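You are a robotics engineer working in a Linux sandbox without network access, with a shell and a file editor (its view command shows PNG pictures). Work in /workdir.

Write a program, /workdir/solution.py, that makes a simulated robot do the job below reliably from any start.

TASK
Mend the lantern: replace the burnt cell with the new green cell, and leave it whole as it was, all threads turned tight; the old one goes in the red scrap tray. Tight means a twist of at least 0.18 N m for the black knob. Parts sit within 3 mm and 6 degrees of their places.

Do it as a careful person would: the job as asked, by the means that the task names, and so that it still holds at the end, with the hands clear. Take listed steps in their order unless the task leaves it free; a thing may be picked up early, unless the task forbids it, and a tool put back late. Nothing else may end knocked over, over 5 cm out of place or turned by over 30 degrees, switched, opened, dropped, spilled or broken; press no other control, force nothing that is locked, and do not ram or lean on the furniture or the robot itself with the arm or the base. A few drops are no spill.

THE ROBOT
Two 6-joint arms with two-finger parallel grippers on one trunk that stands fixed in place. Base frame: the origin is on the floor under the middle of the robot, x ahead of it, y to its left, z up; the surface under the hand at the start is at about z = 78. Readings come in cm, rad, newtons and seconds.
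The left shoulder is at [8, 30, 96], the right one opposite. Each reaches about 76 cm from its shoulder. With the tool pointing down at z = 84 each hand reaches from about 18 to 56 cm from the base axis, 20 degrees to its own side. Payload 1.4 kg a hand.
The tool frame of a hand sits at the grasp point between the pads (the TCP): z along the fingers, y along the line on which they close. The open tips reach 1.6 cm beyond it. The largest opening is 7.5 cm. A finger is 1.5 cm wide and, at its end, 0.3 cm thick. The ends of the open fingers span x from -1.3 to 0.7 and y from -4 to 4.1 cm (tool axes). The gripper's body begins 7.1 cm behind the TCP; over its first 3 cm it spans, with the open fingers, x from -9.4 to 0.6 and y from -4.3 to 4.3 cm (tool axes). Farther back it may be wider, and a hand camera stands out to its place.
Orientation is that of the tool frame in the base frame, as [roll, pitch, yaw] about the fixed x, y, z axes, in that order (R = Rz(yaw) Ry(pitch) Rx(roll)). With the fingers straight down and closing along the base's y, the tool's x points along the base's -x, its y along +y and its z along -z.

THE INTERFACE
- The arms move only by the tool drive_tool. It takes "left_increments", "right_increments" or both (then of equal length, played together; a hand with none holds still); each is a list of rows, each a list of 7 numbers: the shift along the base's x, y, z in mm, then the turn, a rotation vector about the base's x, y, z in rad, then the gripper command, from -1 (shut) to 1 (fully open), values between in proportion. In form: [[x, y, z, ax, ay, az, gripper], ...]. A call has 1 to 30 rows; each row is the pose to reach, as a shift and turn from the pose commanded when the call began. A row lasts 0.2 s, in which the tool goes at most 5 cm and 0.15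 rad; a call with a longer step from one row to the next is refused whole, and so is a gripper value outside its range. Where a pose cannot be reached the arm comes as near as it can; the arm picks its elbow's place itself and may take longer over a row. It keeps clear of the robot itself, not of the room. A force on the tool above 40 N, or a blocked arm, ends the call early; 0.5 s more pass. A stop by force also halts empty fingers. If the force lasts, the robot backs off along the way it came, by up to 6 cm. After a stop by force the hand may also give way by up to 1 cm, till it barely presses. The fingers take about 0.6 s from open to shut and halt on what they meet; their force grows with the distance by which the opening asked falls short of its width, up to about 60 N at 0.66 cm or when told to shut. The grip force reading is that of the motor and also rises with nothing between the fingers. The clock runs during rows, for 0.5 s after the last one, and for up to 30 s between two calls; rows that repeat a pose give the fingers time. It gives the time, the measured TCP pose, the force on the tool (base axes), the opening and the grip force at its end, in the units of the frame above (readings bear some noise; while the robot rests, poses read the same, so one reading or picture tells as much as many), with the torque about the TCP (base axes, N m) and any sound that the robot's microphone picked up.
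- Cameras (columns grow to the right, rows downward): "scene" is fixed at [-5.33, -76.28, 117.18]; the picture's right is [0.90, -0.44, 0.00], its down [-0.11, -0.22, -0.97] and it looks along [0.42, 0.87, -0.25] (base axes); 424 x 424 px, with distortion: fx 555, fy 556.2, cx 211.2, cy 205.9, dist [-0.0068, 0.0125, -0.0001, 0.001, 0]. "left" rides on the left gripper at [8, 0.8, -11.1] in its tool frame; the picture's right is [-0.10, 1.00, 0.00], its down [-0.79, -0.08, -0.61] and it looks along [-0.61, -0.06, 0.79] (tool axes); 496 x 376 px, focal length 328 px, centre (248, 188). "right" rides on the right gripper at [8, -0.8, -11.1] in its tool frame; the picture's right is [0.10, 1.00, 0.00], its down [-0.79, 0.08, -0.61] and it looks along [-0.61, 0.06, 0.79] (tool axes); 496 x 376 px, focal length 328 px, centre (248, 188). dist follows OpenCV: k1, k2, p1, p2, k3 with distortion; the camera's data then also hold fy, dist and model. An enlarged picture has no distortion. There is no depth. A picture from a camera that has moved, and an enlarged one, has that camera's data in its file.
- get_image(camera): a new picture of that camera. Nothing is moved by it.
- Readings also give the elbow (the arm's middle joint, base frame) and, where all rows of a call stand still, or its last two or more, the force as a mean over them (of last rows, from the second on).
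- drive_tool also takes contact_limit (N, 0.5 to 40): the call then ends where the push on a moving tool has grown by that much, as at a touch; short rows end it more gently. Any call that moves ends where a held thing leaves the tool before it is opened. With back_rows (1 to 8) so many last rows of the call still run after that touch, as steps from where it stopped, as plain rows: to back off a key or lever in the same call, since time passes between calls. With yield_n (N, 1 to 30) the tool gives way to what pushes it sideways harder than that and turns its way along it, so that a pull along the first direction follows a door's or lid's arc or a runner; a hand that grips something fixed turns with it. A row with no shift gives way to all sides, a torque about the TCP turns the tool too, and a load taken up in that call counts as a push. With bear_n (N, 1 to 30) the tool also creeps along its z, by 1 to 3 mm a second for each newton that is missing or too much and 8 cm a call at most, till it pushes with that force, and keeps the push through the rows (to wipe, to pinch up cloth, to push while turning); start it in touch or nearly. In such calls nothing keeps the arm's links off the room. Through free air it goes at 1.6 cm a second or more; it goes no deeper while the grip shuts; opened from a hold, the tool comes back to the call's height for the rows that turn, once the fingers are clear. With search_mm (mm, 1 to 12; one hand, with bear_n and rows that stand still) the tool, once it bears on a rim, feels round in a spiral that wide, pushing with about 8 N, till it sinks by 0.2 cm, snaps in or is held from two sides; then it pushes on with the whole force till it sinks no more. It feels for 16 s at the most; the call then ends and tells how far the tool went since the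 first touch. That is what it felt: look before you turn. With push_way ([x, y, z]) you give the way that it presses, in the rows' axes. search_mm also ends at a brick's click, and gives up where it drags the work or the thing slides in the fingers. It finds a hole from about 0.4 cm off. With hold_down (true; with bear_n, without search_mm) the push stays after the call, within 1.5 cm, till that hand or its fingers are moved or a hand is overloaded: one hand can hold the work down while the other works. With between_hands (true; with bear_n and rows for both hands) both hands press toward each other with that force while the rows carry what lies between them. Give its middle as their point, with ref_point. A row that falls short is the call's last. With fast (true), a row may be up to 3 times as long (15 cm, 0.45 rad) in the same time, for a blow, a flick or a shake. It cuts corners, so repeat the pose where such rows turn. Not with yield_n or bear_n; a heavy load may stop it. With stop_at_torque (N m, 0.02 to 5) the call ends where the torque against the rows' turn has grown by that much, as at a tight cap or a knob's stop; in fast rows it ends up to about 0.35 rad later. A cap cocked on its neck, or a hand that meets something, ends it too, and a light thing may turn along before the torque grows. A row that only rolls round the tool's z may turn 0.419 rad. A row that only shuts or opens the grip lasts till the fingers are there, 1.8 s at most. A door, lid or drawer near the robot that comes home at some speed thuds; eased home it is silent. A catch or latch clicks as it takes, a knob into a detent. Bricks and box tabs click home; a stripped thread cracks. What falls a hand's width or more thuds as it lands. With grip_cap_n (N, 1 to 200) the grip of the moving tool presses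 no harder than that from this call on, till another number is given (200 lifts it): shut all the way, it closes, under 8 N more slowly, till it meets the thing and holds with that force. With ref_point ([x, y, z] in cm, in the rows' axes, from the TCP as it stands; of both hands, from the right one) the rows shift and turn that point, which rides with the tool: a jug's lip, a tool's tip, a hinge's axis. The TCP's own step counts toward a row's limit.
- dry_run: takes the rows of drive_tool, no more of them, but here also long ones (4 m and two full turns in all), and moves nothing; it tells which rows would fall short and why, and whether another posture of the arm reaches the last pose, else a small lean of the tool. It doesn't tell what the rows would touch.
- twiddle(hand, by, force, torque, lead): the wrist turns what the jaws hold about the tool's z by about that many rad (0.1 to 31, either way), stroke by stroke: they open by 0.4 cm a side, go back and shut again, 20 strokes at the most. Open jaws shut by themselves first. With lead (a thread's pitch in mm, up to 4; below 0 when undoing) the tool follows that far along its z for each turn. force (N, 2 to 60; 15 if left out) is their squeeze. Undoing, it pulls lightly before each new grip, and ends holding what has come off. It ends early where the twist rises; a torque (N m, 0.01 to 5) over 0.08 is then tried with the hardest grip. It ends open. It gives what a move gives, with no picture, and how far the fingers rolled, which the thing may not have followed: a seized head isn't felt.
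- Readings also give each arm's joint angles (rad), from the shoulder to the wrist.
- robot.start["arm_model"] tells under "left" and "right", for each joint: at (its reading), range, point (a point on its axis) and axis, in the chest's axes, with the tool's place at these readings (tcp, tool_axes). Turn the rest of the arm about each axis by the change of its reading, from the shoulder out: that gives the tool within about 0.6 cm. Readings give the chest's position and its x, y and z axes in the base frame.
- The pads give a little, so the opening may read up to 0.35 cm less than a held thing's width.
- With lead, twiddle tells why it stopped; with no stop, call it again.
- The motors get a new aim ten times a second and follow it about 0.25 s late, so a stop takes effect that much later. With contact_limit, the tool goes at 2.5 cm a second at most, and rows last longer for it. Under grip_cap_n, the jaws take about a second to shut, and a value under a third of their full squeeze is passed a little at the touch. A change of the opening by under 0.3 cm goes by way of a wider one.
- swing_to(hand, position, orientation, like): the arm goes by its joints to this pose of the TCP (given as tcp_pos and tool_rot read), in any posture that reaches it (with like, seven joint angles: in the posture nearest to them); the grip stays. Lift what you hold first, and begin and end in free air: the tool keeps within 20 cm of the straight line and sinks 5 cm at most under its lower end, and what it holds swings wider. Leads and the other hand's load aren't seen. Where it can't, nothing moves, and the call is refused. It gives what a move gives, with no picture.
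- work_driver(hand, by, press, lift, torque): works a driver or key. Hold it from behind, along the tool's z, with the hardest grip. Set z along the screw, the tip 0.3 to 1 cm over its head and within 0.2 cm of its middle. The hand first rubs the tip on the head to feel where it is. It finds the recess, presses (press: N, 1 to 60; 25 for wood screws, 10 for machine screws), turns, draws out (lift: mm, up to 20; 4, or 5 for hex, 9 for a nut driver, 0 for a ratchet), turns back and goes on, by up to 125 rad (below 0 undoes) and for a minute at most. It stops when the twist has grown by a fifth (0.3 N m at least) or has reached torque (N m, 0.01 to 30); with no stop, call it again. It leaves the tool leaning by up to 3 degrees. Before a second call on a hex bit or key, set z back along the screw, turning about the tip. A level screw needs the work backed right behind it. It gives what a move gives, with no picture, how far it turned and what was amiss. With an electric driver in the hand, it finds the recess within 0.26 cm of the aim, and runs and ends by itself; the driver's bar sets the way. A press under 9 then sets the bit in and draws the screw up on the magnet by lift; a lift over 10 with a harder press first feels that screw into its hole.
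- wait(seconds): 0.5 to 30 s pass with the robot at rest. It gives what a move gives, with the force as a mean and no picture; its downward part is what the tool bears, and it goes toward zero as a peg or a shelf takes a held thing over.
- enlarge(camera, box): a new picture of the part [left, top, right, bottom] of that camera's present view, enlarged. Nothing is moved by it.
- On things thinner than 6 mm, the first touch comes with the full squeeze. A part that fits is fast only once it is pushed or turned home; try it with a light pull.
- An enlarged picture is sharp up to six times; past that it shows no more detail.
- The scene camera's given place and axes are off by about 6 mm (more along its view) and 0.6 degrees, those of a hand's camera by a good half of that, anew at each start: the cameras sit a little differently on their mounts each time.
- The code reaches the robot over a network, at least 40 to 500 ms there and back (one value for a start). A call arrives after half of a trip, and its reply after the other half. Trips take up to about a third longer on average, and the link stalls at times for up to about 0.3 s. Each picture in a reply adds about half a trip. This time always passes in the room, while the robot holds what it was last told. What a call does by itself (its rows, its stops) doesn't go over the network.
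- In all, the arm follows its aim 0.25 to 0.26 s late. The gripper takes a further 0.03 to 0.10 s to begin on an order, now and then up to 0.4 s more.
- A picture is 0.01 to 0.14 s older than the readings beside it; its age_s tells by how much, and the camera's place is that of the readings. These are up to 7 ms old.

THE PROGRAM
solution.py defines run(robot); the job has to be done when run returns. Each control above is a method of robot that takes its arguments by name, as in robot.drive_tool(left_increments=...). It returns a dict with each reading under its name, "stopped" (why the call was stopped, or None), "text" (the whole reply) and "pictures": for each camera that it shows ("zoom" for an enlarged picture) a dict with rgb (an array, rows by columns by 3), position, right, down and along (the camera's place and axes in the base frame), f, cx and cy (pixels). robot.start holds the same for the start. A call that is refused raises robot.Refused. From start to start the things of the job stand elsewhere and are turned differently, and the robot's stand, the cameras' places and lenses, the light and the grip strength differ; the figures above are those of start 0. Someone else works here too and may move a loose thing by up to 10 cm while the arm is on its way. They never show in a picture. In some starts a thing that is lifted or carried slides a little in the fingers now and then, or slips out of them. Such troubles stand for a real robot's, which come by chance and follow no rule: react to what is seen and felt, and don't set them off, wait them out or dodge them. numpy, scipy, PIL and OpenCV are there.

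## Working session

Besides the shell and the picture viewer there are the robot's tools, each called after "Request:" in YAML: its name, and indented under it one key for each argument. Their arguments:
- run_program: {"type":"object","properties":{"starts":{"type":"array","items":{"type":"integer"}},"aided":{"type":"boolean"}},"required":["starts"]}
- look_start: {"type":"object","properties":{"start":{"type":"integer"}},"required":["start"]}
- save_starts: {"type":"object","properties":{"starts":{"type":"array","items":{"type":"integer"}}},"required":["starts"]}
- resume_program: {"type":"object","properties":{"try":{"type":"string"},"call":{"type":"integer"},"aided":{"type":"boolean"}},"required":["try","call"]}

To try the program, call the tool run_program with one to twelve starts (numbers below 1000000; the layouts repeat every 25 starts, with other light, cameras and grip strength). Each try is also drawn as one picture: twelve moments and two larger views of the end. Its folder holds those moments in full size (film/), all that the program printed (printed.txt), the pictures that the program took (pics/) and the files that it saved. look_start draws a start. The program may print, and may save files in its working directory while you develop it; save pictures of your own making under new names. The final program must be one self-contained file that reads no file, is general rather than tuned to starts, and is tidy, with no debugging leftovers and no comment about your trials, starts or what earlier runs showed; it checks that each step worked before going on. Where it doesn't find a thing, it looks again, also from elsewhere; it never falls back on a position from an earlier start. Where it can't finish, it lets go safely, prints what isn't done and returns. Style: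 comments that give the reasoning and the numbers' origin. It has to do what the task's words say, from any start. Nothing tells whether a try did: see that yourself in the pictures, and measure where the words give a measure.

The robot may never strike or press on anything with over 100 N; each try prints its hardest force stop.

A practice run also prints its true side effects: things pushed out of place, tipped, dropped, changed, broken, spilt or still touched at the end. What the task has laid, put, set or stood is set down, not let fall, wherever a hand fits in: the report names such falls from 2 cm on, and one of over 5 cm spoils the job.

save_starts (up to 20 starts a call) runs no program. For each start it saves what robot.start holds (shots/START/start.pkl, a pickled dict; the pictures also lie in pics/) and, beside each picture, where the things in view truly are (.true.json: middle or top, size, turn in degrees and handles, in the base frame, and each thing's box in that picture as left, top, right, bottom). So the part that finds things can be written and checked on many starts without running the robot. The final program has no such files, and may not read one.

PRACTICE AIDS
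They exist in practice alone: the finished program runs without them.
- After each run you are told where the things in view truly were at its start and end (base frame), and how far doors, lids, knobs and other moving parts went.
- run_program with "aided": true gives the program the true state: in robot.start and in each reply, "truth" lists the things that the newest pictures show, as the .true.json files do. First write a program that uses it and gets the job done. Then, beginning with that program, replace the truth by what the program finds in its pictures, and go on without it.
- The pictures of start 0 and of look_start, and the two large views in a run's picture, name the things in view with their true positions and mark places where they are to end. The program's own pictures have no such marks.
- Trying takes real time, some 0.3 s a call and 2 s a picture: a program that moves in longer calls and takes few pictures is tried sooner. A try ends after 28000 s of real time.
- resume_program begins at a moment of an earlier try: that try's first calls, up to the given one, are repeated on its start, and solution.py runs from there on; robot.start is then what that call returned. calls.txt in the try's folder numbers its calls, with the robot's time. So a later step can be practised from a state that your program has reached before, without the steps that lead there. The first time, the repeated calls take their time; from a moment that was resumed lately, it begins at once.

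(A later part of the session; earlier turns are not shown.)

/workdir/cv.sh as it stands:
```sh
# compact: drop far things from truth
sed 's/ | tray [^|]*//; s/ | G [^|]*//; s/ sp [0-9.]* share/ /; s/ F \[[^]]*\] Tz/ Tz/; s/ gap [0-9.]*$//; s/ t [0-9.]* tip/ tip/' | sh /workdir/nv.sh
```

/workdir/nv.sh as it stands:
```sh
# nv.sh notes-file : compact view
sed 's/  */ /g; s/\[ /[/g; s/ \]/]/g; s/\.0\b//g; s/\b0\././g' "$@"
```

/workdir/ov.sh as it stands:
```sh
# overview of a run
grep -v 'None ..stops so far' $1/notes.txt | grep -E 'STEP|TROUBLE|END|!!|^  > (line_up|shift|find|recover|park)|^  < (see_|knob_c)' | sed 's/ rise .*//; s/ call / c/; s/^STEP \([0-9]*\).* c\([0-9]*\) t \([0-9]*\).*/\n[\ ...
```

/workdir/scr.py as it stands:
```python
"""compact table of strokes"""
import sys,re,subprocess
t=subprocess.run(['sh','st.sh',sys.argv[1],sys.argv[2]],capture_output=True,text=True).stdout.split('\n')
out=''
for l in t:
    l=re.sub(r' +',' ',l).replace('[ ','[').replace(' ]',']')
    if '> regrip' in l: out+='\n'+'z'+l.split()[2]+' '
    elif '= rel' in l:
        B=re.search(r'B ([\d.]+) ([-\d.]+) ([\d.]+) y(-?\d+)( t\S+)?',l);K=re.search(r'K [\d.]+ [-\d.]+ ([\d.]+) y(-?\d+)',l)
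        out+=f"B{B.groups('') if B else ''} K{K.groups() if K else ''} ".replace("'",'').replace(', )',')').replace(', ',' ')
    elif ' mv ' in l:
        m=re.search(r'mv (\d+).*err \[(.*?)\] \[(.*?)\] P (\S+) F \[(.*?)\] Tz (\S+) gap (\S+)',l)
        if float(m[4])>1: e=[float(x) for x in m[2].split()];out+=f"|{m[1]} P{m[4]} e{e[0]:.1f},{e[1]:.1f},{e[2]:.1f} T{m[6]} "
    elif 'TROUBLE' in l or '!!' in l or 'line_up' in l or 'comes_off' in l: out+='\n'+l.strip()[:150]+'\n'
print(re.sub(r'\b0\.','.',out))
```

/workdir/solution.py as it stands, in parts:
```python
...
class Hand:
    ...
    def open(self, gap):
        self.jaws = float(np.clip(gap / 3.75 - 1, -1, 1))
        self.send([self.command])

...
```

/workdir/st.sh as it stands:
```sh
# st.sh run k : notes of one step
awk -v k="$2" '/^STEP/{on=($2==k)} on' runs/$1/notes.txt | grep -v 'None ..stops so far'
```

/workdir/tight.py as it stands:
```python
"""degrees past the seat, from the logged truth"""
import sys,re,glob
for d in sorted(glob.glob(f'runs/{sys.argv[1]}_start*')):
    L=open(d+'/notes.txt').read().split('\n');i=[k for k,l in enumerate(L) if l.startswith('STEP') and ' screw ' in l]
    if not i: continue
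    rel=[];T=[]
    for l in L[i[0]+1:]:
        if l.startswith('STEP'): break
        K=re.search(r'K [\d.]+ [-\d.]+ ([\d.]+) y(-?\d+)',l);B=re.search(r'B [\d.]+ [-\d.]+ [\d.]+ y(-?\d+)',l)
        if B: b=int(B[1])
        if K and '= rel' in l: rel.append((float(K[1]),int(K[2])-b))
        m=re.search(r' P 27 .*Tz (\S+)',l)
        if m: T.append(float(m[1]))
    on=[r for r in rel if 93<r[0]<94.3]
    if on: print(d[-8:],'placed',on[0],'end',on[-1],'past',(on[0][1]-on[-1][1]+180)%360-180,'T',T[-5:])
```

```bash
cd /workdir && cp -r src src_019 && cat src/dev.py | head -100; python3 scr.py 019_start84 12 | cut -c1-160 | head -c 5000
```

```text
from job import *
import pickle, time, traceback
np.set_printoptions(precision=2,suppress=True,linewidth=220)
J=[None];LAST={}
def note(*a):
    with open('notes.txt','a') as f: print(*a,file=f)
def plain(v): return (v.p,v.R) if isinstance(v,Pose) else v
def dump(**d):
    with open('log.pkl','ab') as f: pickle.dump({k:plain(v) for k,v in d.items()},f)
SHORT={'black knob':'K','lantern body':'B','lantern hat':'H','lantern globe':'G','light tower':'T','green cell':'gc','burnt cell':'bc','red scrap tray':'tray'}
def tru(*names):
    ts=[t for t in LAST.get('truth') or [] if t['name'] in SHORT and 'centre' in t and (not names or SHORT[t['name']] in names)]
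    return ' | '.join(f"{SHORT[t['name']]} {' '.join('%g'%x for x in t['centre'])} y{t.get('yaw',0):g}"+(f" t{t['tilt']}" if t.get('tilt') else '') for t in ts)
class Spy:
    def __init__(s,robot): s.r=robot;s.start=robot.start;s.Refused=robot.Refused;s.n=0
    def __getattr__(s,name):
        def call(**kw):
            r=getattr(s.r,name)(**kw);s.n+=1
            if name!='drive_tool': LAST['truth']=r.get('truth');LAST['n']=s.n
            else:
                extra=[x for x in r['text'].split('\n') if x and not x.startswith(('left_','right_','chest','t:','left joints','right joints','head pan','stops so far'))]
                if extra or r['stopped']: note('   !!',s.n,r['stopped'],extra)
            return r
        return call
def wrap_method(cls,name,before=None,after=None):
    f=getattr(cls,name)
    def g(self,*a,**k):
        if before: before(self,*a,**k)
        r=f(self,*a,**k)
        if after: after(self,r,*a,**k)
        return r
    setattr(cls,name,g)
def hook():
    def after_follow(h,r,goals,press=0,**k):
        T=h.tool();g=goals[-1];e=T.p-g.p;a=ahead(g)
        note('      mv',h.robot.n,'t',h.reply['t'],'tip',T(TIP)-UP*BOARD_Z,'err',np.array([e@a,e@np.cross(UP,a),e[2]]),np.degrees(rotvec(T.R@g.R.T)).round(1),'P',press,'F',np.array(h.reply[h.side+'_wrist_force']).round(0),'Tz',h.twist,'gap',h.gap)
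    wrap_method(Hand,'follow',after=after_follow)
    def after_look(h,v,*a,**k):
        j=J[0];v.n=LAST['n']
        dump(kind='look',side=h.side,n=v.n,r={k:x for k,x in h.reply.items() if k not in('pictures','arm_model')},tool=h.tool(),pose=v.pose,errors=h.errors.copy(),truth=LAST['truth'])
    wrap_method(Hand,'look',after=after_look)
    wrap_method(Hand,'shut',after=lambda h,r,f:note('    shut',f,h.gap,h.reply['left_grip_force']))
    def after_fit(v,r,thing,others,spread,aside=None):
        p=r[0];m=UP*thing.height/2
        note('    fit',getattr(v,'n',0),thing.name,'sp',spread[0],'share %.2f'%r[1],'foot',p.p-UP*BOARD_Z,'tilt',np.degrees(p.axis[:2]).round(1),'moved',p(m)-thing.pose(m))
        dump(kind='fit',n=getattr(v,'n',0),name=thing.name,cones=[tuple(c) for c in thing.cones],prior=thing.pose,found=p,share=r[1],view=v.pose,spread=spread,aside=aside,others=[(o.name,[tuple(c) for c in o.cones],plain(o.pose)) for o in others])
    wrap_method(View,'fit',after=after_fit)
    def state(j,r,*a,**k):
        rel=j.body.inv()(j.pose(j.held).p) if j.held else ''
        note('   = rel',rel,'head %.0f'%heading(j.body.R[:,0]),'||',tru())
    wrap_method(Bench,'see_lantern',after=state);wrap_method(Bench,'see_part',after=lambda j,r,p,d:p.where!='lantern' and state(j,r))
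    wrap_method(Bench,'see_held',after=lambda j,r,*a:note('   = held',j.in_hand.p,'pitch %.1f'%(angle(j.in_hand.axis,-UP)-j.lean),'||',tru()))
    def fmt(x): return x.name if isinstance(x,Thing) else ('%.1f'%x if isinstance(x,float) else '' if isinstance(x,(View,Pose,tuple)) else x)
    for n in 'find take lift lower let_go set_down park fetch line_up insert straddle regrip shift_lantern free_hand take_stock find_part'.split():
        wrap_method(Job,n,before=lambda j,*a,n=n,**k:note('  >',n,*map(fmt,a)))
    for n in 'work_spot see_button see_wells see_tray seat_miss knob_comes_off way_in tray_place ground_is tray_holds_cell'.split():
        wrap_method(Job,n,after=lambda j,r,*a,n=n,**k:note('  <',n,r,*map(fmt,a),'rise %.0f'%j.undone))
    wrap_method(Job,'plan_strokes',after=lambda j,r,*a:note('  < span',j.span,j.knob.lean,np.degrees(j.hand.errors[:8]),j.hand.errors[8],j.hand.errors[11:14]))
    wrap_method(Job,'plan',after=lambda j,r,g:(r[1]<-.3) and note('  < TIGHT WAY',r[1],len(r[0])))
    wrap_method(Hand,'find_command',after=lambda h,r:note('  < find_command'))
    f=Trouble.__init__
    def init(s,*a): f(s,*a);note(' ## TROUBLE',*a)
    Trouble.__init__=init
    def attempt(j,step,f=Job.attempt):
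        k=j.done=getattr(j,'done',-1)+1
        if not(RESUME and k<RESUME['k']): note('STEP',k,step.__name__ if 'lambda' not in step.__name__ else j.steps()[k][0],'call',j.robot.n,'t',j.hand.reply['t'],'real %.0f'%(time.time()-T0))
        if RESUME and k<RESUME['k']: return
        save(j,k);f(j,step)
    Job.attempt=attempt
    wrap_method(Job,'__init__',after=lambda j,r,robot:(J.__setitem__(0,j),RESUME and restore(j)))
def pack(o):
    return {k:('A',v[0],v[1].p,v[1].R) if k=='anchor' and v else ('P',v.p,v.R) if isinstance(v,Pose) else ('N',v.name) if isinstance(v,Part) else ('V',v) for k,v in o.__dict__.items() if k not in('robot','hand','chain','wide','reply','cones','parts','done','mouth','grip','width','force')}
def save(j,k):
    st={a:b for a,b in j.robot.start.items() if a not in('pictures','truth')};st['pictures']={'left':{a:b for a,b in j.robot.start['pictures']['left'].items() if a!='rgb'}}
    pickle.dump(dict(k=k,n=j.robot.n,start=st,hand=pack(j.hand),job=pack(j),parts=[pack(p) for p in j.parts]),open(f'cp_{k}.pkl','wb'))
def restore(j):
    P={p.name:p for p in j.parts};j.robot.n=RESUME['n']
    for o,d in[(j.hand,RESUME['hand']),(j,RESUME['job'])]+list(zip(j.parts,RESUME['parts'])):
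        for k,v in d.items(): setattr(o,k,(v[1],Pose(*v[2:])) if v[0]=='A' else Pose(*v[1:]) if v[0]=='P' else P[v[1]] if v[0]=='N' else v[1])
RESUME=None
T0=time.time();run0=run
def run(robot):
    hook()
    spy=Spy(robot)
    if RESUME: spy.start=RESUME['start'];spy.start['pictures']['left']['rgb']=np.zeros((376,496,3),np.uint8)
    try: run0(spy)
    except Exception:
        note(traceback.format_exc());print(traceback.format_exc()[-600:])
    note('END t',J[0].hand.reply['t'],'real %.0f'%(time.time()-T0))
B(37.4 22.3 86.2 -89) K(79.6 -86) B(37.4 22.3 86.2 -89) K(79.6 -86) 
> line_up knob 0 0
B(37.4 22.3 86.2 -89) K(95.8 -124) B(37.4 22.3 86.2 -89) K(95.5 -124) B(37.4 22.3 86.2 -89) K(95.2 -124) B(37.4 22.3 86.2 -89) K(94.4 -125) |401 P12 e-.6,.0,.2 
< knob_comes_off False rise 2075

z14.6 B(37 22.4 86.2 -89) K(94 151) |415 P18 e0.1,-.0,-.2 T0.01 |416 P18 e0.3,-.1,-.4 T0.09 
z14.5 B(37 22.4 86.2 -89) K(94 -19) |422 P18 e-.0,.2,-.2 T0.09 |423 P18 e0.2,-.1,-.3 T0.02 
z14.5 B(37 22.5 86.2 -90) K(93.9 171) |430 P18 e0.0,.1,-.3 T0.0 |431 P18 e0.3,-.1,-.4 T0.03 
z14.4 B(37 22.5 86.2 -90) K(93.9 0) |437 P18 e-.0,.1,-.1 T0.1 |438 P18 e0.2,-.1,-.2 T0.05 
z14.4 B(37.1 22.5 86.2 -90) K(93.8 -170) |445 P18 e-.0,.3,-.3 T-.04 |446 P18 e0.2,-.2,-.3 T0.08 
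z14.3 B(37.1 22.5 86.2 -91) K(93.8 20) |454 P18 e0.0,.1,-.3 T0.05 |455 P18 e0.3,-.1,-.3 T0.09 
z14.3 B(37.1 22.6 86.2 -91) K(93.7 -149) |461 P18 e0.0,.2,-.2 T0.06 |462 P18 e0.2,-.2,-.3 T0.05 
z14.2 B(37.1 22.6 86.2 -91) K(93.7 41) |470 P18 e-.0,.3,-.2 T0.07 |471 P18 e0.3,-.2,-.3 T0.08 
z14.2 B(37.1 22.6 86.2 -91) K(93.6 -129) |477 P18 e0.0,.1,-.2 T0.05 |478 P18 e0.3,-.2,-.3 T0.07 
z14.2 B(37.1 22.6 86.2 -92) K(93.6 61) |484 P18 e-.0,.1,-.3 T0.1 |485 P18 e0.2,-.1,-.4 T0.03 
z14.1 B(37.1 22.6 86.2 -92) K(93.5 -109) |492 P18 e0.1,.1,-.2 T0.07 |493 P18 e0.4,-.2,-.3 T0.06 
z14.1 B(37.1 22.7 86.2 -92) K(93.5 80) |499 P18 e-.0,.1,-.4 T0.08 |500 P18 e0.2,-.2,-.4 T0.06 
z14.0 B(37 22.7 86.2 -94) K(93.4 -90) |506 P27 e-.1,.4,-.5 T0.1 |507 P27 e-.2,.4,-.6 T0.12 |508 P27 e-.2,.4,-.6 T0.12 |509 P27 e-.3,.3,-.6 T0.18 |510 P27 e-.4,.
```

```bash
cd /workdir && python3 scr.py 019_start89 12 | cut -c1-160 | head -c 5000; sh ov.sh runs/019_start89 60 | cut -c1-200 | head -c 6000
```

```text
B(39.1 20.8 86.2 -90) K(79.6 -54) B(39.1 20.8 86.2 -90) K(79.6 -54) 
> line_up knob 0 0
B(39.1 20.8 86.2 -90) K(95.7 -49) B(39.1 20.8 86.2 -90) K(95.4 -49) B(39.1 20.8 86.2 -90) K(95.2 -50) B(39.1 20.8 86.2 -90) K(94.4 -50) |421 P12 e-.2,.0,.2 T-.0
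< knob_comes_off False rise 2065

z14.6 B(39.2 21.2 86.2 -90) K(94 -144) |436 P18 e0.1,.4,-.7 T0.01 |438 P18 e0.0,-.1,-.9 T0.12 
z14.5 B(39.1 21.3 86.2 -91) K(94 25) |446 P18 e0.0,.2,-.4 T-.03 |448 P18 e0.1,-.2,-.6 T0.1 
z14.5 B(39.1 21.3 86.2 -92) K(93.9 -165) |454 P18 e-.0,.2,-.4 T0.05 |456 P18 e0.0,-.2,-.5 T0.1 
z14.4 B(39.1 21.3 86.2 -92) K(93.9 6) |462 P18 e-.0,.2,-.3 T0.05 |464 P18 e0.0,-.2,-.5 T0.12 
z14.4 B(39.1 21.3 86.2 -92) K(93.8 176) |472 P18 e-.0,.2,-.3 T0.02 |474 P18 e-.0,-.3,-.4 T0.1 
z14.3 B(39.1 21.3 86.2 -92) K(93.8 -14) |480 P18 e0.1,.2,-.3 T0.09 |482 P18 e0.1,-.4,-.5 T0.1 
z14.3 B(39.1 21.3 86.2 -93) K(93.7 156) |488 P18 e-.0,.2,-.3 T0.08 |490 P18 e0.0,-.4,-.5 T0.08 
z14.2 B(39.1 21.4 86.2 -93) K(93.6 -33) |497 P18 e0.0,.3,-.5 T0.01 |499 P18 e0.1,-.3,-.6 T0.13 
z14.2 B(39.1 21.4 86.2 -93) K(93.6 136) |505 P18 e0.0,.1,-.3 T-.07 |507 P18 e0.1,-.3,-.5 T0.08 
z14.1 B(39 21.4 86.2 -94) K(93.5 -53) |513 P18 e0.0,.2,-.3 T0.07 |515 P18 e0.0,-.4,-.4 T0.11 
z14.0 B(39.1 21.4 86.2 -94) K(93.5 117) |521 P27 e0.1,.3,-.6 T0.06 |522 P27 e-.3,-.4,-.8 T0.07 |523 P27 e-.2,-.4,-.8 T0.12 |524 P27 e-.2,-.5,-.9 T0.14 |525 P27 
z14.0 B(39 21.5 86.2 -95) K(93.4 -72) |534 P27 e-.1,.4,-.6 T-.01 |535 P27 e-.1,.6,-.8 T0.25 |536 P27 e-.2,.6,-.8 T0.32 |537 P27 e-.2,.6,-.9 T0.35 |538 P27 e-.3,
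;[0] c0 t0
[1] c3 t5;> find lantern 2.5;< see_button True ;< see_button False ;< see_button True ;< see_button True ;< see_button True 
[2] c21 t33;> find_part new cell;> find new cell 1 -22
[3] c25 t38;> shift_lantern 0 [40. 20. 78.8];< see_button True ;< see_button False ;< see_button True ;< see_button True ;< see_button True 
[4] c55 t85;< knob_comes_off True;> park
[5] c176 t328;< see_button True ;> park
[6] c199 t364;< see_button True ;> park
[7] c221 t396;< see_button True ;< see_wells 264;> shift_lantern -112.7 [39.4 20.45 78.96];< see_button False ;< see_wells 268;< see_tray False ;< see_tray False ;< see_tray False ;< see_tray False ;<
[8] c298 t514;> line_up new cell -2.6 0
[9] c325 t551;< see_button False ;> shift_lantern 107.6 [38.93 20.73 78.85];< see_button True 
[10] c344 t582;> line_up light tower -20 0
[11] c372 t621;> line_up hat -5.5 0
[12] c398 t659;> line_up knob 0 0;< knob_comes_off False
[13] c544 t933;< see_button True ;> shift_lantern 8.5 [47.82 20.12 78.8];< see_button True 
[14] c562 t959;END t 963.6 real 1763;
```

```bash
cd /workdir && sh st.sh 019_start89 7 | sh cv.sh | cut -c1-230 | sed -n 20,75p | head -c 7000
```

```text
 shut 40 .49 50.3
 mv 232 tip [38.9 19.98 12.39] err [-.16 .01 -.33] [-. .8 -.1] P 0 Tz -.01
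 mv 233 tip [39.12 20.87 12.31] err [-.14 -.08 -.41] [.4 1. .2] P 0 Tz .07
 > lower .5
 mv 234 tip [38.83 20.95 11.51] err [-.31 -.35 .59] [.2 .3 .1] P .5 Tz .06
 mv 237 tip [39.22 20.44 11.34] err [.18 -.02 -.08] [-.2 -.4 .1] P 0 Tz -.04
 mv 238 tip [34.54 21.8 15.57] err [.12 .02 .24] [-.1 -.3 .2] P 0 Tz .03
 mv 239 tip [28.04 24.58 14.88] err [-.2 .02 .3] [-.1 -.6 .] P 0 Tz .06
 fit 240 lantern .89 foot [38.99 20.71 .11] tilt [-.5 .2] moved [-.46 .3 .11]
 = rel head -102 || gc 42.8 5.5 82 y-105 | gc 41.1 20.2 82.5 y162 | T 44.7 29.9 82.1 y-68| H 43.8 42.8 79.9 y-52 | K 51.6 25.7 79.6 y-54 | bc 38.3 21.1 82.5 y162 | B 39.7 20.6 86.2 y162
 < see_button False rise 2278
 fit 241 lantern .88 foot [38.93 20.74 .16] tilt [-.1 .] moved [-.03 .02 .16]
 = rel head -102 || gc 42.8 5.5 82 y-105 | gc 41.1 20.2 82.5 y162 | T 44.7 29.9 82.1 y-68| H 43.8 42.8 79.9 y-52 | K 51.6 25.7 79.6 y-54 | bc 38.3 21.1 82.5 y162 | B 39.7 20.6 86.2 y162
 < see_wells 268 rise 2278
 mv 242 tip [17.62 11.11 22.97] err [.17 -.13 -.03] [-.5 .2 .3] P 0 Tz -.02
 < see_tray False rise 2278
 mv 244 tip [26.67 21.67 22.98] err [.28 .02 -.02] [.1 -.4 .2] P 0 Tz -.04
 < see_tray False rise 2278
 mv 246 tip [27.5 35.76 22.94] err [.26 . -.06] [-. -.3 .1] P 0 Tz -.03
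 < see_tray False rise 2278
 mv 248 tip [27.34 14.95 12.42] err [-.02 -.22 -.03] [-.6 .2 -.2] P 0 Tz -.06
 < see_tray False rise 2278
 mv 250 tip [33.47 32.49 12.54] err [.01 .14 .09] [.1 -. -.1] P 0 Tz .02
 < see_tray True rise 2278
 mv 252 tip [40.23 -1.04 9.18] err [.03 -.29 .37] [-.3 -.6 -.2] P 0 Tz -.05
 < see_tray True rise 2278
 < tray_place [47. -8.5 79.2] 25 4.5 rise 2278
 > take burnt cell 1.6 30
 mv 255 tip [32.22 22.31 9.58] err [-.07 -.12 -.21] [-.1 .7 -.4] P 0 Tz .05
 fit 256 lantern .89 foot [38.73 20.69 .1] tilt [-.1 .1] moved [-.21 -.04 .1]
 = rel head -98 || gc 42.8 5.5 82 y-105 | gc 41.1 20.2 82.5 y162 | T 44.7 29.9 82.1 y-68| H 43.8 42.8 79.9 y-52 | K 51.6 25.7 79.6 y-54 | bc 38.3 21.1 82.5 y162 | B 39.7 20.6 86.2 y162
 mv 257 tip [35.53 21.46 6.54] err [-.22 -.04 -.21] [-.2 .5 .1] P 0 Tz .06
 fit 258 lantern .91 foot [38.74 20.7 .14] tilt [-.2 .2] moved [-. .03 .14]
 = rel head -98 || gc 42.8 5.5 82 y-105 | gc 41.1 20.2 82.5 y162 | T 44.7 29.9 82.1 y-68| H 43.8 42.8 79.9 y-52 | K 51.6 25.7 79.6 y-54 | bc 38.3 21.1 82.5 y162 | B 39.7 20.6 86.2 y162
 mv 259 tip [36.92 21.13 5.82] err [-.04 -.05 .04] [.1 .2 -.2] P 0 Tz .01
 shut 20 1.71 18.7
 > lift
 mv 261 tip [37.13 21.15 6.55] err [.07 . -.14] [-.1 -.3 .] P 0 Tz -.03
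 !! 262 stopped in row 10 (left hand): the held thing left the tool; the commanded pose is now the measured one ['stopped in row 10 (left hand): the held thing left the tool; the commanded pose is now the measured one']
 ## TROUBLE the arm was stopped: stopped in row 10 (left hand): the held thing left the tool; the commanded pose is now the measured one
 > free_hand
 mv 265 tip [32.57 22.37 16.19] err [.23 .01 .31] [-.3 -.8 .3] P 0 Tz -.08
 mv 266 tip [29.85 22.99 19.68] err [.17 -.06 .48] [-.5 -1.1 .2] P 0 Tz -.06
 < find_command
 > take_stock
 mv 269 tip [27.42 24.73 14.35] err [-.08 -.08 -.25] [.1 .5 .1] P 0 Tz .06
 fit 270 lantern .90 foot [38.96 20.73 .11] tilt [-.6 .1] moved [.16 .03 .11]
 = rel head -98 || gc 42.8 5.5 82 y-105 | gc 41.1 20.2 82.5 y162 | T 44.7 29.9 82.1 y-68| H 43.8 42.8 79.9 y-52 | K 51.6 25.7 79.6 y-54 | bc 38.4 21 82.5 y174 | B 39.7 20.6 86.2 y162
 < see_button False rise 2278
 fit 271 lantern .89 foot [38.95 20.74 .09] tilt [-.1 -.] moved [.01 -. .09]
 = rel head -98 || gc 42.8 5.5 82 y-105 | gc 41.1 20.2 82.5 y162 | T 44.7 29.9 82.1 y-68| H 43.8 42.8 79.9 y-52 | K 51.6 25.7 79.6 y-54 | bc 38.4 21 82.5 y174 | B 39.7 20.6 86.2 y162
 fit 271 burnt cell .74 foot [37.55 21.13 .61] tilt [-.1 .] moved [.01 .03 .07]
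 < seat_miss .07335452564288686 burnt cell rise 2278
 mv 272 tip [28.02 24.76 14.84] err [.26 .06 .28] [-. -.5 .1] P 0 Tz .07
 fit 273 lantern .91 foot [38.87 20.79 .05] tilt [-.3 .] moved [-.1 .06 .05]
 = rel head -98 || gc 42.8 5.5 82 y-105 | gc 41.1 20.2 82.5 y162 | T 44.7 29.9 82.1 y-68| H 43.8 42.8 79.9 y-52 | K 51.6 25.7 79.6 y-54 | bc 38.4 21 82.5 y174 | B 39.7 20.6 86.2 y162
```

```bash
cd /workdir && sh st.sh 019_start81 8 | sh cv.sh | cut -c1-230 | head -c 7000
```

```text
STEP 8 load call 242 t 519 real 834
 > fetch new cell 30
 < way_in (0, 30) new cell [51.25 17. 78.92] [30, 36, 42, 48, 54] rise 2231
 > take new cell 0 30
 mv 244 tip [46.01 18.54 9.26] err [-.05 .03 -.06] [. -. .2] P 0 Tz .02
 fit 245 new cell .82 foot [51.49 16.95 .09] tilt [.1 .] moved [.25 -.05 -.03]
 = rel head -92 || gc 51.7 16.2 82 y-13 | gc 44.1 25.4 82.5 y172 | T 45.2 38.1 82.1 y-65| H 37 13.5 79.9 y-106 | K 46.9 8.6 79.6 y-114 | bc 44.1 -5.2 82.4 y135 | B 42.7 25.6 86.2 y172
 mv 246 tip [49.82 17.39 6.24] err [-.14 -.04 -.06] [. -.1 .] P 0 Tz .07
 fit 247 new cell .81 foot [51.41 16.93 .05] tilt [.2 .] moved [-.07 -.01 -.04]
 = rel head -92 || gc 51.7 16.2 82 y-13 | T 45.2 38.1 82.1 y-65| H 37 13.5 79.9 y-106 | K 46.9 8.6 79.6 y-114 | bc 44.1 -5.2 82.4 y135 | B 42.7 25.6 86.2 y172
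 mv 248 tip [51.12 16.92 5.27] err [.07 -.09 .01] [-.1 .2 -.1] P 0 Tz .06
 shut 20 1.72 15.7
 > lift
 !! 250 stopped in row 11 (left hand): the held thing left the tool; the commanded pose is now the measured one ['stopped in row 11 (left hand): the held thing left the tool; the commanded pose is now the measured one']
 ## TROUBLE the arm was stopped: stopped in row 11 (left hand): the held thing left the tool; the commanded pose is now the measured one
 > free_hand
 !! 251 stopped in row 1 (left hand): the held thing left the tool; the commanded pose is now the measured one ['stopped in row 1 (left hand): the held thing left the tool; the commanded pose is now the measured one']
 ## TROUBLE the arm was stopped: stopped in row 1 (left hand): the held thing left the tool; the commanded pose is now the measured one
 > free_hand
 mv 254 tip [43.8 19.1 13.41] err [.14 .03 .14] [-.1 -.4 .] P 0 Tz .03
 mv 255 tip [41.04 19.91 16.82] err [.1 .01 .41] [-.3 -.8 -.1] P 0 Tz 0
 < find_command
 > take_stock
 mv 258 tip [31.19 27.87 14.54] err [.25 -.18 .17] [-.3 -.8 .2] P 0 Tz .03
 fit 259 lantern .91 foot [42.44 26.36 .13] tilt [-.2 .] moved [.18 .05 .13]
 = rel head -92 || gc 48.6 16.5 82 y-20 | gc 44.1 25.4 82.5 y172 | T 45.2 38.1 82.1 y-65| H 37 13.5 79.9 y-106 | K 46.9 8.6 79.6 y-114 | bc 44.1 -5.2 82.4 y135 | B 42.7 25.6 86.2 y172
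 < see_button False rise 2231
 > find_part new cell
 > find new cell 1 -16.1
 mv 260 tip [26.43 21.72 22.64] err [.05 -.02 -.36] [.4 .6 .2] P 0 Tz -.04
 fit 261 new cell .95 foot [48.62 17.31 -.09] tilt [.2 .3] moved [-.28 .09 -.09]
 fit 261 new cell .57 foot [22.36 -1.14 .07] tilt [.5 .1] moved [-.06 -.23 .07]
 fit 261 new cell .41 foot [22.21 2.16 -.03] tilt [.4 .1] moved [.27 .12 -.03]
 fit 261 new cell .93 foot [48.13 17.45 .39] tilt [-.2 .4] moved [1.17 -.25 .39]
 mv 262 tip [37.39 16.18 10.] err [.12 -.11 .01] [-. . -.2] P 0 Tz -.05
 fit 263 new cell .95 foot [48.67 17.32 -.11] tilt [.6 .1] moved [.06 . -.02]
 > fetch new cell 30
 < way_in (0, 30) new cell [48.67 17.32 78.69] [30, 36, 42, 48, 54] rise 2231
 > take new cell 0 30
 mv 265 tip [43.77 18.89 8.96] err [.17 .08 -.13] [.4 .1 .3] P 0 Tz .03
 fit 266 new cell .89 foot [48.48 17.22 -.01] tilt [.3 -.] moved [-.17 -.1 .1]
 = rel head -92 || gc 48.6 16.5 82 y-20 | gc 44.1 25.4 82.5 y172 | T 45.2 38.1 82.1 y-65| H 37 13.5 79.9 y-106 | K 46.9 8.6 79.6 y-114 | bc 44.1 -5.2 82.4 y135 | B 42.7 25.6 86.2 y172
 mv 267 tip [47.15 17.61 6.34] err [.18 -.02 .14] [.2 -.3 .] P 0 Tz .04
 fit 268 new cell .81 foot [48.35 17.24 .02] tilt [.3 .1] moved [-.11 .03 .03]
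 = rel head -92 || gc 48.6 16.5 82 y-20 | gc 44.1 25.4 82.5 y172 | T 45.2 38.1 82.1 y-65| H 37 13.5 79.9 y-106 | K 46.9 8.6 79.6 y-114 | bc 44.1 -5.2 82.4 y135 | B 42.7 25.6 86.2 y172
 mv 269 tip [48.17 17.29 5.31] err [.14 -.02 .08] [-. . -.] P 0 Tz -.02
 mv 270 tip [48.25 17.25 5.35] err [.22 -.04 .12] [-.1 -.1 -.] P 0 Tz .03
 shut 20 1.72 15.9
 > lift
 mv 272 tip [45.26 18.21 8.97] err [-.15 .06 -.43] [.2 1. -.] P 0 Tz .01
 fit 273 new cell .96 foot [45.22 18.2 3.79] tilt [1.7 -.1] moved [.03 -. .08]
 fit 273 new cell .97 foot [45.23 18.2 3.78] tilt [1.9 -.1] moved [.05 -.01 .07]
 = held [3.08 -.01 6.09] pitch .7 || gc 45.4 17.6 85.7 y-21 t1 | gc 44.1 25.4 82.5 y172 | T 45.2 38.1 82.1 y-65| H 37 13.5 79.9 y-106 | K 46.9 8.6 79.6 y-114 | B 42.7 25.6 86.2 y172
 > insert new cell 1.4
 > line_up new cell 1.4 0
 mv 274 tip [34.84 26.82 11.27] err [-.02 -.09 -.31] [-. .5 -.4] P 0 Tz .04
 fit 275 new cell .90 foot [34.87 26.85 6.02] tilt [.8 .2] moved [-.02 .02 -.07]
 fit 275 new cell .87 foot [34.76 26.86 6.18] tilt [-2.5 .7] moved [-.31 .07 .09]
 = held [3.15 .01 6.13] pitch 1 || gc 35.1 26.3 88 y-8 | gc 44.1 25.4 82.5 y172 | T 45.2 38.1 82.1 y-65| H 37 13.5 79.9 y-106 | K 46.9 8.6 79.6 y-114 | B 42.7 25.6 86.2 y172
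 fit 276 lantern .90 foot [42.37 26.27 .11] tilt [-. .1] moved [-.06 -.07 .11]
 = rel [-.25 -7.51 5.92] head -92 || gc 35.1 26.3 88 y-8 | T 45.2 38.1 82.1 y-65| H 37 13.5 79.9 y-106 | K 46.9 8.6 79.6 y-114 | B 42.7 25.6 86.2 y172
 mv 277 tip [37.73 26.68 11.18] err [-.1 .07 -.27] [.3 . .1] P 0 Tz -.1
 fit 278 lantern .85 foot [42.21 26.22 .07] tilt [. -.] moved [-.15 -.07 .07]
 = rel [-.34 -4.41 5.86] head -92 || gc 38.2 26.1 88 y-8 t1 | T 45.2 38.1 82.1 y-65| H 37 13.5 79.9 y-106 | K 46.9 8.6 79.6 y-114 | B 42.7 25.6 86.2 y172
 mv 279 tip [40.77 26.28 11.07] err [.1 -.01 -.04] [-.1 -. -.1] P 0 Tz .01
 fit 280 lantern .78 foot [42.23 26.32 .14] tilt [. -.] moved [.02 .09 .14]
 = rel [.07 -1.36 5.68] head -92 || gc 41.2 25.6 87.9 y-8 t1 | gc 44.1 25.4 82.5 y172 | T 45.2 38.1 82.1 y-65| H 37 13.5 79.9 y-106 | K 46.9 8.6 79.6 y-114 | B 42.7 25.6 86.2 y172
 mv 281 tip [40.82 26.35 11.3] err [.13 -.03 .11] [.1 -.2 -.1] P 0 Tz -.01
 mv 282 tip [40.68 26.37 11.21] err [-.01 -.02 .02] [.1 .1 -.1] P 0 Tz -.03
 mv 283 tip [40.58 26.37 10.6] err [-.09 -.02 -.18] [.2 .6 -.1] P 0 Tz -.01
 mv 284 tip [40.67 26.38 8.94] err [-.03 -.01 -.15] [.1 -.2 -.] P .5 Tz -.01
 fit 285 lantern .84 foot [42.21 26.25 .13] tilt [. .1] moved [-.03 -.05 .13]
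 = rel [-.11 -1.42 3.56] head -92 || gc 41.1 25.8 85.8 y-8 t2 | T 45.2 38.1 82.1 y-65| H 37 13.5 79.9 y-106 | K 46.9 8.6 79.6 y-114 | B 42.7 25.6 86.2 y172
 mv 286 tip [40.71 26.36 6.49] err [.04 .03 -.14] [.1 -.2 .1] P .5 Tz 0
 > lower 
 mv 287 tip [40.87 26.33 5.67] err [.2 .01 .43] [. -.7 .1] P .5 Tz -.02
 > let_go lantern
 mv 290 tip [36.03 26.66 9.7] err [.15 -.06 .04] [-. -.2 .1] P 0 Tz -.11
 fit 291 lantern .89 foot [42.37 26.36 .14] tilt [-.1 -.] moved [.15 .1 .14]
 = rel head -92 || gc 41.3 25.8 82.5 y-8 | gc 44.1 25.4 82.5 y172 | T 45.2 38.1 82.1 y-65| H 37 13.5 79.9 y-106 | K 46.9 8.6 79.6 y-114 | B 42.7 25.6 86.2 y172
 fit 291 new cell .87 foot [40.93 26.51 .67] tilt [-.1 .1] moved [.01 .04 .08]
 < seat_miss .081189668642071 new cell rise 2231
```

```bash
cd /workdir && sed -i 's/93<r\[0\]<94.3/93<r[0]<94.5/' tight.py && python3 tight.py 019 | cut -c1-70; python3 build.py geo vision parts arm job && wc solution.py && head -30 solution.py && cat build.py
```

```text
_start76 placed (94.0, 23) end (93.4, -2) past 25 T [0.24, 0.09, 0.3, 
_start77 placed (94.0, -12) end (93.4, -38) past 26 T [0.21, 0.23, 0.3
_start78 placed (94.0, 22) end (93.4, -2) past 24 T [0.27, 0.3, 0.07, 
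_start81 placed (94.0, 1) end (93.4, -28) past 29 T [0.22, 0.27, 0.34,
_start83 placed (94.0, -29) end (93.4, -54) past 25 T [0.23, 0.29, 0.3
_start84 placed (94.4, -36) end (93.4, -73) past 37 T [0.31, 0.33, 0.3
_start85 placed (94.0, 10) end (93.4, -10) past 20 T [0.17, 0.18, 0.26
_start89 placed (94.4, 40) end (93.4, -6) past 46 T [0.25, 0.32, 0.35,
_start92 placed (94.4, -8) end (93.4, 256) past 96 T [0.26, 0.34, 0.33
_start97 placed (94.0, 82) end (93.4, 58) past 24 T [0.3, 0.38, 0.02, 
_start98 placed (94.0, 14) end (93.4, -11) past 25 T [0.29, 0.35, -0.1
_start99 placed (94.4, 94) end (93.4, 71) past 23 T [0.35, 0.04, 0.33,
 1767 10896 88156 solution.py
from collections import namedtuple
from contextlib import suppress
from itertools import islice, product
from operator import itemgetter

import cv2
import numpy as np
from scipy.spatial.transform import Rotation

UP = np.array([0.0, 0.0, 1.0])
DEG = np.pi / 180


def unit(v):
    return v / np.linalg.norm(v)


def rot(v):
    """Rotation matrix of a rotation vector."""
    return cv2.Rodrigues(np.array(v, float))[0]


def rotvec(R):
    return Rotation.from_matrix(R).as_rotvec()


def turn(degrees):
    """Rotation about the vertical, anticlockwise from above."""
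    return rot(UP * np.radians(degrees))

import sys,re
out=''
cp=[a for a in sys.argv[1:] if a.endswith('.pkl')]
for f in [a for a in sys.argv[1:] if a not in cp]:
    s=open('src/'+f+'.py').read()
    s=re.sub(r'^from (geo|vis0|vision|arm|devlog|parts|job) import \*\n','',s,flags=re.M)
    out+=s.strip('\n')+'\n\n\n'
if cp:
    import pickle;print('resume at call',pickle.load(open(cp[0],'rb'))['n']);out=out.replace('RESUME=None','RESUME=pickle.loads(%r)'%open(cp[0],'rb').read())
open('solution.py','w').write(out.rstrip('\n')+'\n')
```

```bash
cd /workdir && python3 - <<'E'
s=open('src/geo.py').read()
head='''"""Mends the lantern, with the left arm alone.

The knob, the hat and the light tower come off and are stood on the board. The burnt cell goes to the
tray and the new one into its well. Then all goes back on, and the knob is turned tight.

Lengths are in cm, in the base frame. The tool's yaw counts from the way that leads from the shoulder,
and its lean from straight down, with the fingers pointing away from the shoulder; both are in degrees.
"""

'''
if not s.startswith('"""'): open('src/geo.py','w').write(head+s)
E
python3 build.py geo vision parts arm job && awk 'length>120{print FILENAME": "FNR": "length}' solution.py | head -40; python3 -m pyflakes solution.py 2>&1 | head; python3 -c "import solution"; cat sim2.py | head -120
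```

```text
solution.py: 144: 122
solution.py: 274: 122
solution.py: 357: 127
solution.py: 826: 127
solution.py: 920: 123
solution.py: 1106: 123
solution.py: 1481: 121
python3.13: No module named pyflakes
"""stand-in with flat rendering and crude contact; only for catching logic errors"""
import sys,os,pickle,json,time,runpy
sys.path.insert(0,'/workdir/src')
from arm import *
class Sim:
    class Refused(Exception):pass
    def __init__(s,st):
        s.start=pickle.load(open(f'/workdir/shots/{st}/start.pkl','rb'));rng=np.random.default_rng(st)
        tr={t['name']:t for c in('left','right','scene') for t in json.load(open(f'/workdir/shots/{st}/pics/000_{c}.true.json'))['things'] if 'centre' in t}
        s.H={k:Hand(None,k,s.start) for k in('left','right')};h=s.h=s.H['left'];h.errors[:11]+=rng.normal(size=11)*ERROR_SPREAD[:11]*.6
        s.cmd={k:x.read for k,x in s.H.items()}
        s.r={k:v for k,v in s.start.items() if k not in('pictures','arm_model')};s.r['text']='';s.r['stopped']=None
        L=np.array(tr['lantern body']['centre']);s.L0=L;s.tray=np.array(tr['red scrap tray']['centre']) if 'red scrap tray' in tr else L+[-1,-28.5,0]
        B=Pose(at(L,78.8),turn(180));c=tr['green cell']['centre'] if 'green cell' in tr else L+[-8,-10,0]
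        s.P={'B':B,'T':B.raised(4.8),'H':B.raised(11.5),'K':B.raised(13.8),'bc':B@Pose([0,1.45,.45]),'g':B@Pose([0,-1.45,.45]),'gc':Pose(at(c,78.8))}
        s.C={'B':BODY+ROD,'T':TOWER,'H':HAT,'K':KNOB,'bc':ANY_CELL,'g':GREEN_CELL,'gc':GREEN_CELL}
        s.held=None;s.turns=0.;s.gap=7.5;s.tw=0;s.on=True
    def stack(s): return [k for k,p in s.P.items() if np.linalg.norm((p.p-s.P['B'].p)[:2])<2 and p.p[2]<94]
    def floor(s,k,p):
        d=(p.p-s.P['B'].p)[:2];r=np.linalg.norm(d)
        if k=='B' or r>3.6: return 78.8+.4*(np.abs(p.p-s.tray)[:2]<5).all()
        if k in('bc','gc'):
            ok=np.linalg.norm(s.P['B'].inv()(p.p)[:2]-[0,1.45])<.25 or s.P[k].p[2]<83.4;return 78.8+(.45 if ok else 5)
        seat,mouth={'T':(4.8,12.4),'H':(11.5,14.8),'K':(14.4,14.8)}[k]
        return 78.8+(seat if r<.22 or s.P[k].p[2]<78.8+mouth-.15 else mouth)
    def row(s,side,goal,g):
        h=s.H[side];aim=h.chain.inverse(goal,h.q)[0];q=np.clip(h.q,aim-FRICTION,aim+FRICTION);T0=h.tool()
        h.slack=np.clip(h.slack+h.q-q,-PLAY,PLAY);h.q=q
        if side=='right': return
        T=h.tool();k=s.held
        if k:
            p=T@s.grip;whole=k=='B' or (k=='K' and s.on)
            if k=='K' and p.p[2]<93.35 and 'K' in s.stack():
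                d=wrap(heading(T.R[:,1])-heading(T0.R[:,1]))/360
                if s.P['B'].p[2]<79.1: s.turns=min(s.turns+d,6.3);s.on=s.turns<5.8;s.tw=-np.sign(d)*(.13+max(0,.02-s.turns)*360*.0125) if abs(d)>1e-4 else s.tw
            whole=k=='B' or (k=='K' and s.on)
            f=(78.8+(0 if k=='B' else 13.8+max(0,s.turns)*.1)) if whole else s.floor(k,p)
            if p.p[2]<f:
                want=T.shifted(UP*(f-p.p[2]))
                if k=='K' and 'K' in s.stack() and f<93.35: want=T0.turned(turn(heading(T.R[:,1])-heading(T0.R[:,1])),s.P[k].p).shifted(UP*(f-s.P[k].p[2]))
                h.q=h.motors(want,h.q)[0]-h.slack;T=h.tool();p=T@s.grip
            if whole:
                up=p.p[2]-f>.3
                if up or s.P['B'].p[2]>78.85:
                    M=Pose(p.p,turn(heading(p.R[:,0])))@Pose(s.P[k].p,turn(heading(s.P[k].R[:,0]))).inv()
                    for n in s.stack():
                        if n!=k: s.P[n]=M@s.P[n]
                    dz=78.8+max(0,p.p[2]-f)-s.P['B'].p[2]
                    for n in s.stack():
                        if n!=k: s.P[n]=s.P[n].shifted(UP*dz)
                if k=='K' or up or s.P['B'].p[2]>78.85: s.P[k]=Pose(p.p,turn(heading(p.R[:,0])))
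            else: s.P[k]=p
        want=(g+1)*3.75
        if k and want>s.gap+.3:
            p=s.P[k];s.held=None
            if k=='B' or (k=='K' and s.on):
                dz=78.8-s.P['B'].p[2]
                for n in s.stack(): s.P[n]=s.P[n].shifted(UP*dz)
            else:
                f=s.floor(k,p);s.P[k]=Pose(at(p.p,f))
                if p.p[2]-f>.5: print('DROP',k,p.p[2]-f)
            if k in'THK' and k in s.stack(): s.P[k]=Pose(at(s.P['B'].p,s.P[k].p[2]))
        if not s.held:
            s.gap=want;tip=T(TIP);best=0
            if want<.1:
                for n,p in s.P.items():
                    z=tip[2]-p.p[2];w,lo,hi={'B':(.6,9,13),'T':(6,0,2.5),'H':(2.4,1,2),'K':(2.8,-.5,1.1)}.get(n,(1.8,3,6))
                    if np.linalg.norm((tip-p.p)[:2])<1.1 and lo<z<hi and w>best: best,s.held=w,n
                if s.held:
                    n=s.held;s.gap=best-.1;s.grip=T.inv()@s.P[n];print('grip',n,s.grip.p.round(2)) if abs(s.grip.p[1])>.25 else 0
    def drive_tool(s,**kw):
        s.r=dict(s.r,stopped=None)
        for side in('left','right'):
            rows=kw.get(side+'_increments')
            if not rows: continue
            a=np.array([[0]*7]+rows);k=3 if kw.get('fast') else 1
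            assert len(rows)<=30 and np.linalg.norm(np.diff(a[:,:3],axis=0),axis=1).max()<=50*k
            Rs=Rotation.from_rotvec(a[:,3:6]);assert (Rs[1:]*Rs[:-1].inv()).magnitude().max()<=.15*k
            o=s.cmd[side];h=s.H[side]
            for r in a[1:]:
                s.cmd[side]=Pose(o.p+r[:3]/10,rot(r[3:6])@o.R);s.row(side,s.cmd[side],r[6]);s.r['t']=round(s.r['t']+.2,1)
                if 'stop_at_torque' in kw and s.tw>.13+kw['stop_at_torque']: s.r['stopped']='torque';s.cmd[side]=h.chain.forward(h.q)[0];break
            T=h.read=h.chain.forward(h.q)[0];s.r['t']=round(s.r['t']+.9,1)
            s.r.update({side+'_tcp_pos':T.p,side+'_tool_rot':Rotation.from_matrix(T.R).as_euler('xyz'),side+'_joint angles':np.insert(h.q,2,0)})
        s.r['left_finger_gap']=s.gap;s.r['left_ft_torque']=[0,0,round(s.tw,2) if s.held=='K' else 0]
        return s.r
    def render(s,box):
        h=s.h;w=h.wide;T=h.tool();cam=T@h.bracket;k=w.w/(box[2]-box[0]);f=w.f[0]*k;c=(w.centre+.5-box[:2])*k
        pr=lambda X:(lambda x:x[:,:2]/np.maximum(x[:,2:],.3)*f+c-.5)((np.asarray(X)-cam.p)@cam.R)
        im=np.zeros((w.h,w.w,3),np.uint8)+np.uint8([50,45,40])
        def poly(X,col):
            X=np.array(X,float);X=X[(X-cam.p)@cam.axis>1]
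            if len(X)>2: cv2.fillConvexPoly(im,cv2.convexHull((np.clip(pr(X),-4000,4000)*16).round().astype(np.int32)),col,cv2.LINE_AA,4)
        poly([(s.L0[0]-1+x,s.L0[1]+y,78.8) for x in np.linspace(-12,12,13) for y in np.linspace(-38,38,39)],(140,143,146))
        items=[(s.tray,[(s.tray[0]+x,s.tray[1]+y,z) for x in(-6.5,6.5) for y in(-6,6) for z in(78.8,82.3)],(150,30,25),0)]
        a=np.linspace(0,2*np.pi,60);ring=np.c_[np.cos(a),np.sin(a),0*a]
        for n,p in s.P.items():
            for cn in s.C[n]:
                col={'K':(28,28,30),'bc':(45,35,28)}.get(n) or ((175,178,175) if cn.look is None else (90,90,90) if cn.look=='any' else (70,170,90) if n in('g','gc') else (35,100,58))
                z0=cn.z0
                if n in('g','bc','gc') and n in s.stack() and p.p[2]<s.P['B'].p[2]+4.7: z0=max(z0,s.P['B'].p[2]+4.7-p.p[2])
                if n in('g','bc') and 'T' in s.stack() and s.P['T'].p[2]<s.P['B'].p[2]+6: continue
                top=p(UP*cn.z1)[2]
                segs=[(z0,cn.z1)] if cn.r0!=.3 and cn.r0!=.275 else [(z,min(z+.5,cn.z1)) for z in np.arange(z0,cn.z1,.5)]
                for z0,z1 in segs: items.append((p.p,p(np.vstack([ring*(cn.r0-.02)+UP*z0,ring*(cn.r1-.02)+UP*z1])),col,p(UP*z0)[2]+(2.3 if n in('g','bc','gc') and np.linalg.norm((p.p-cam.p)[:2])<np.linalg.norm((s.P['B'].p-cam.p)[:2])-.7 else 0)))
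        B=s.P['B']
        if (cam.p-B(BUTTON))@B.R[:,0]>0: items.append((B.p,B(BUTTON+.55*ring[:,[2,0,1]]),(30,30,30),B.p[2]+1))
        items.sort(key=lambda i:(-round(np.linalg.norm(((B.p if np.linalg.norm((i[0]-B.p)[:2])<2 else i[0])-cam.p)[:2]),1),i[3]))
        items.sort(key=lambda i:i[2]!=(150,30,25))
        for _,X,col,_ in items: poly(X,col)
        for sg in(-1,1): poly(T((np.vstack([FINGER,[(.6,3,-6),(-6,0,-6)]])+[0,s.gap/2,0])*[1,sg,1]),(40,40,42))
        im=np.clip(im+np.random.normal(0,1.5,im.shape),0,255).astype(np.uint8);rd=h.read@h.bracket
        if os.environ.get('PICS'): s.k=getattr(s,'k',0)+1;cv2.imwrite('p%03d.png'%s.k,im[...,::-1])
        return dict(rgb=im,position=rd.p,right=rd.R[:,0],down=rd.R[:,1],along=rd.R[:,2],f=f,cx=c[0],cy=c[1])
    def truth(s):
        N={'K':'black knob','B':'lantern body','H':'lantern hat','T':'light tower','gc':'green cell','bc':'burnt cell'}
        return [dict(name=n,centre=s.P[k].p.round(1).tolist(),yaw=round(heading(s.P[k].R[:,0]))) for k,n in N.items()]
    def get_image(s,camera): return dict(pictures={camera:s.render(np.array([0,0,496,376]))},truth=s.truth())
    def enlarge(s,camera,box):
        assert box[0]>=0 and box[1]>=0 and box[2]<=496 and box[3]<=376
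```

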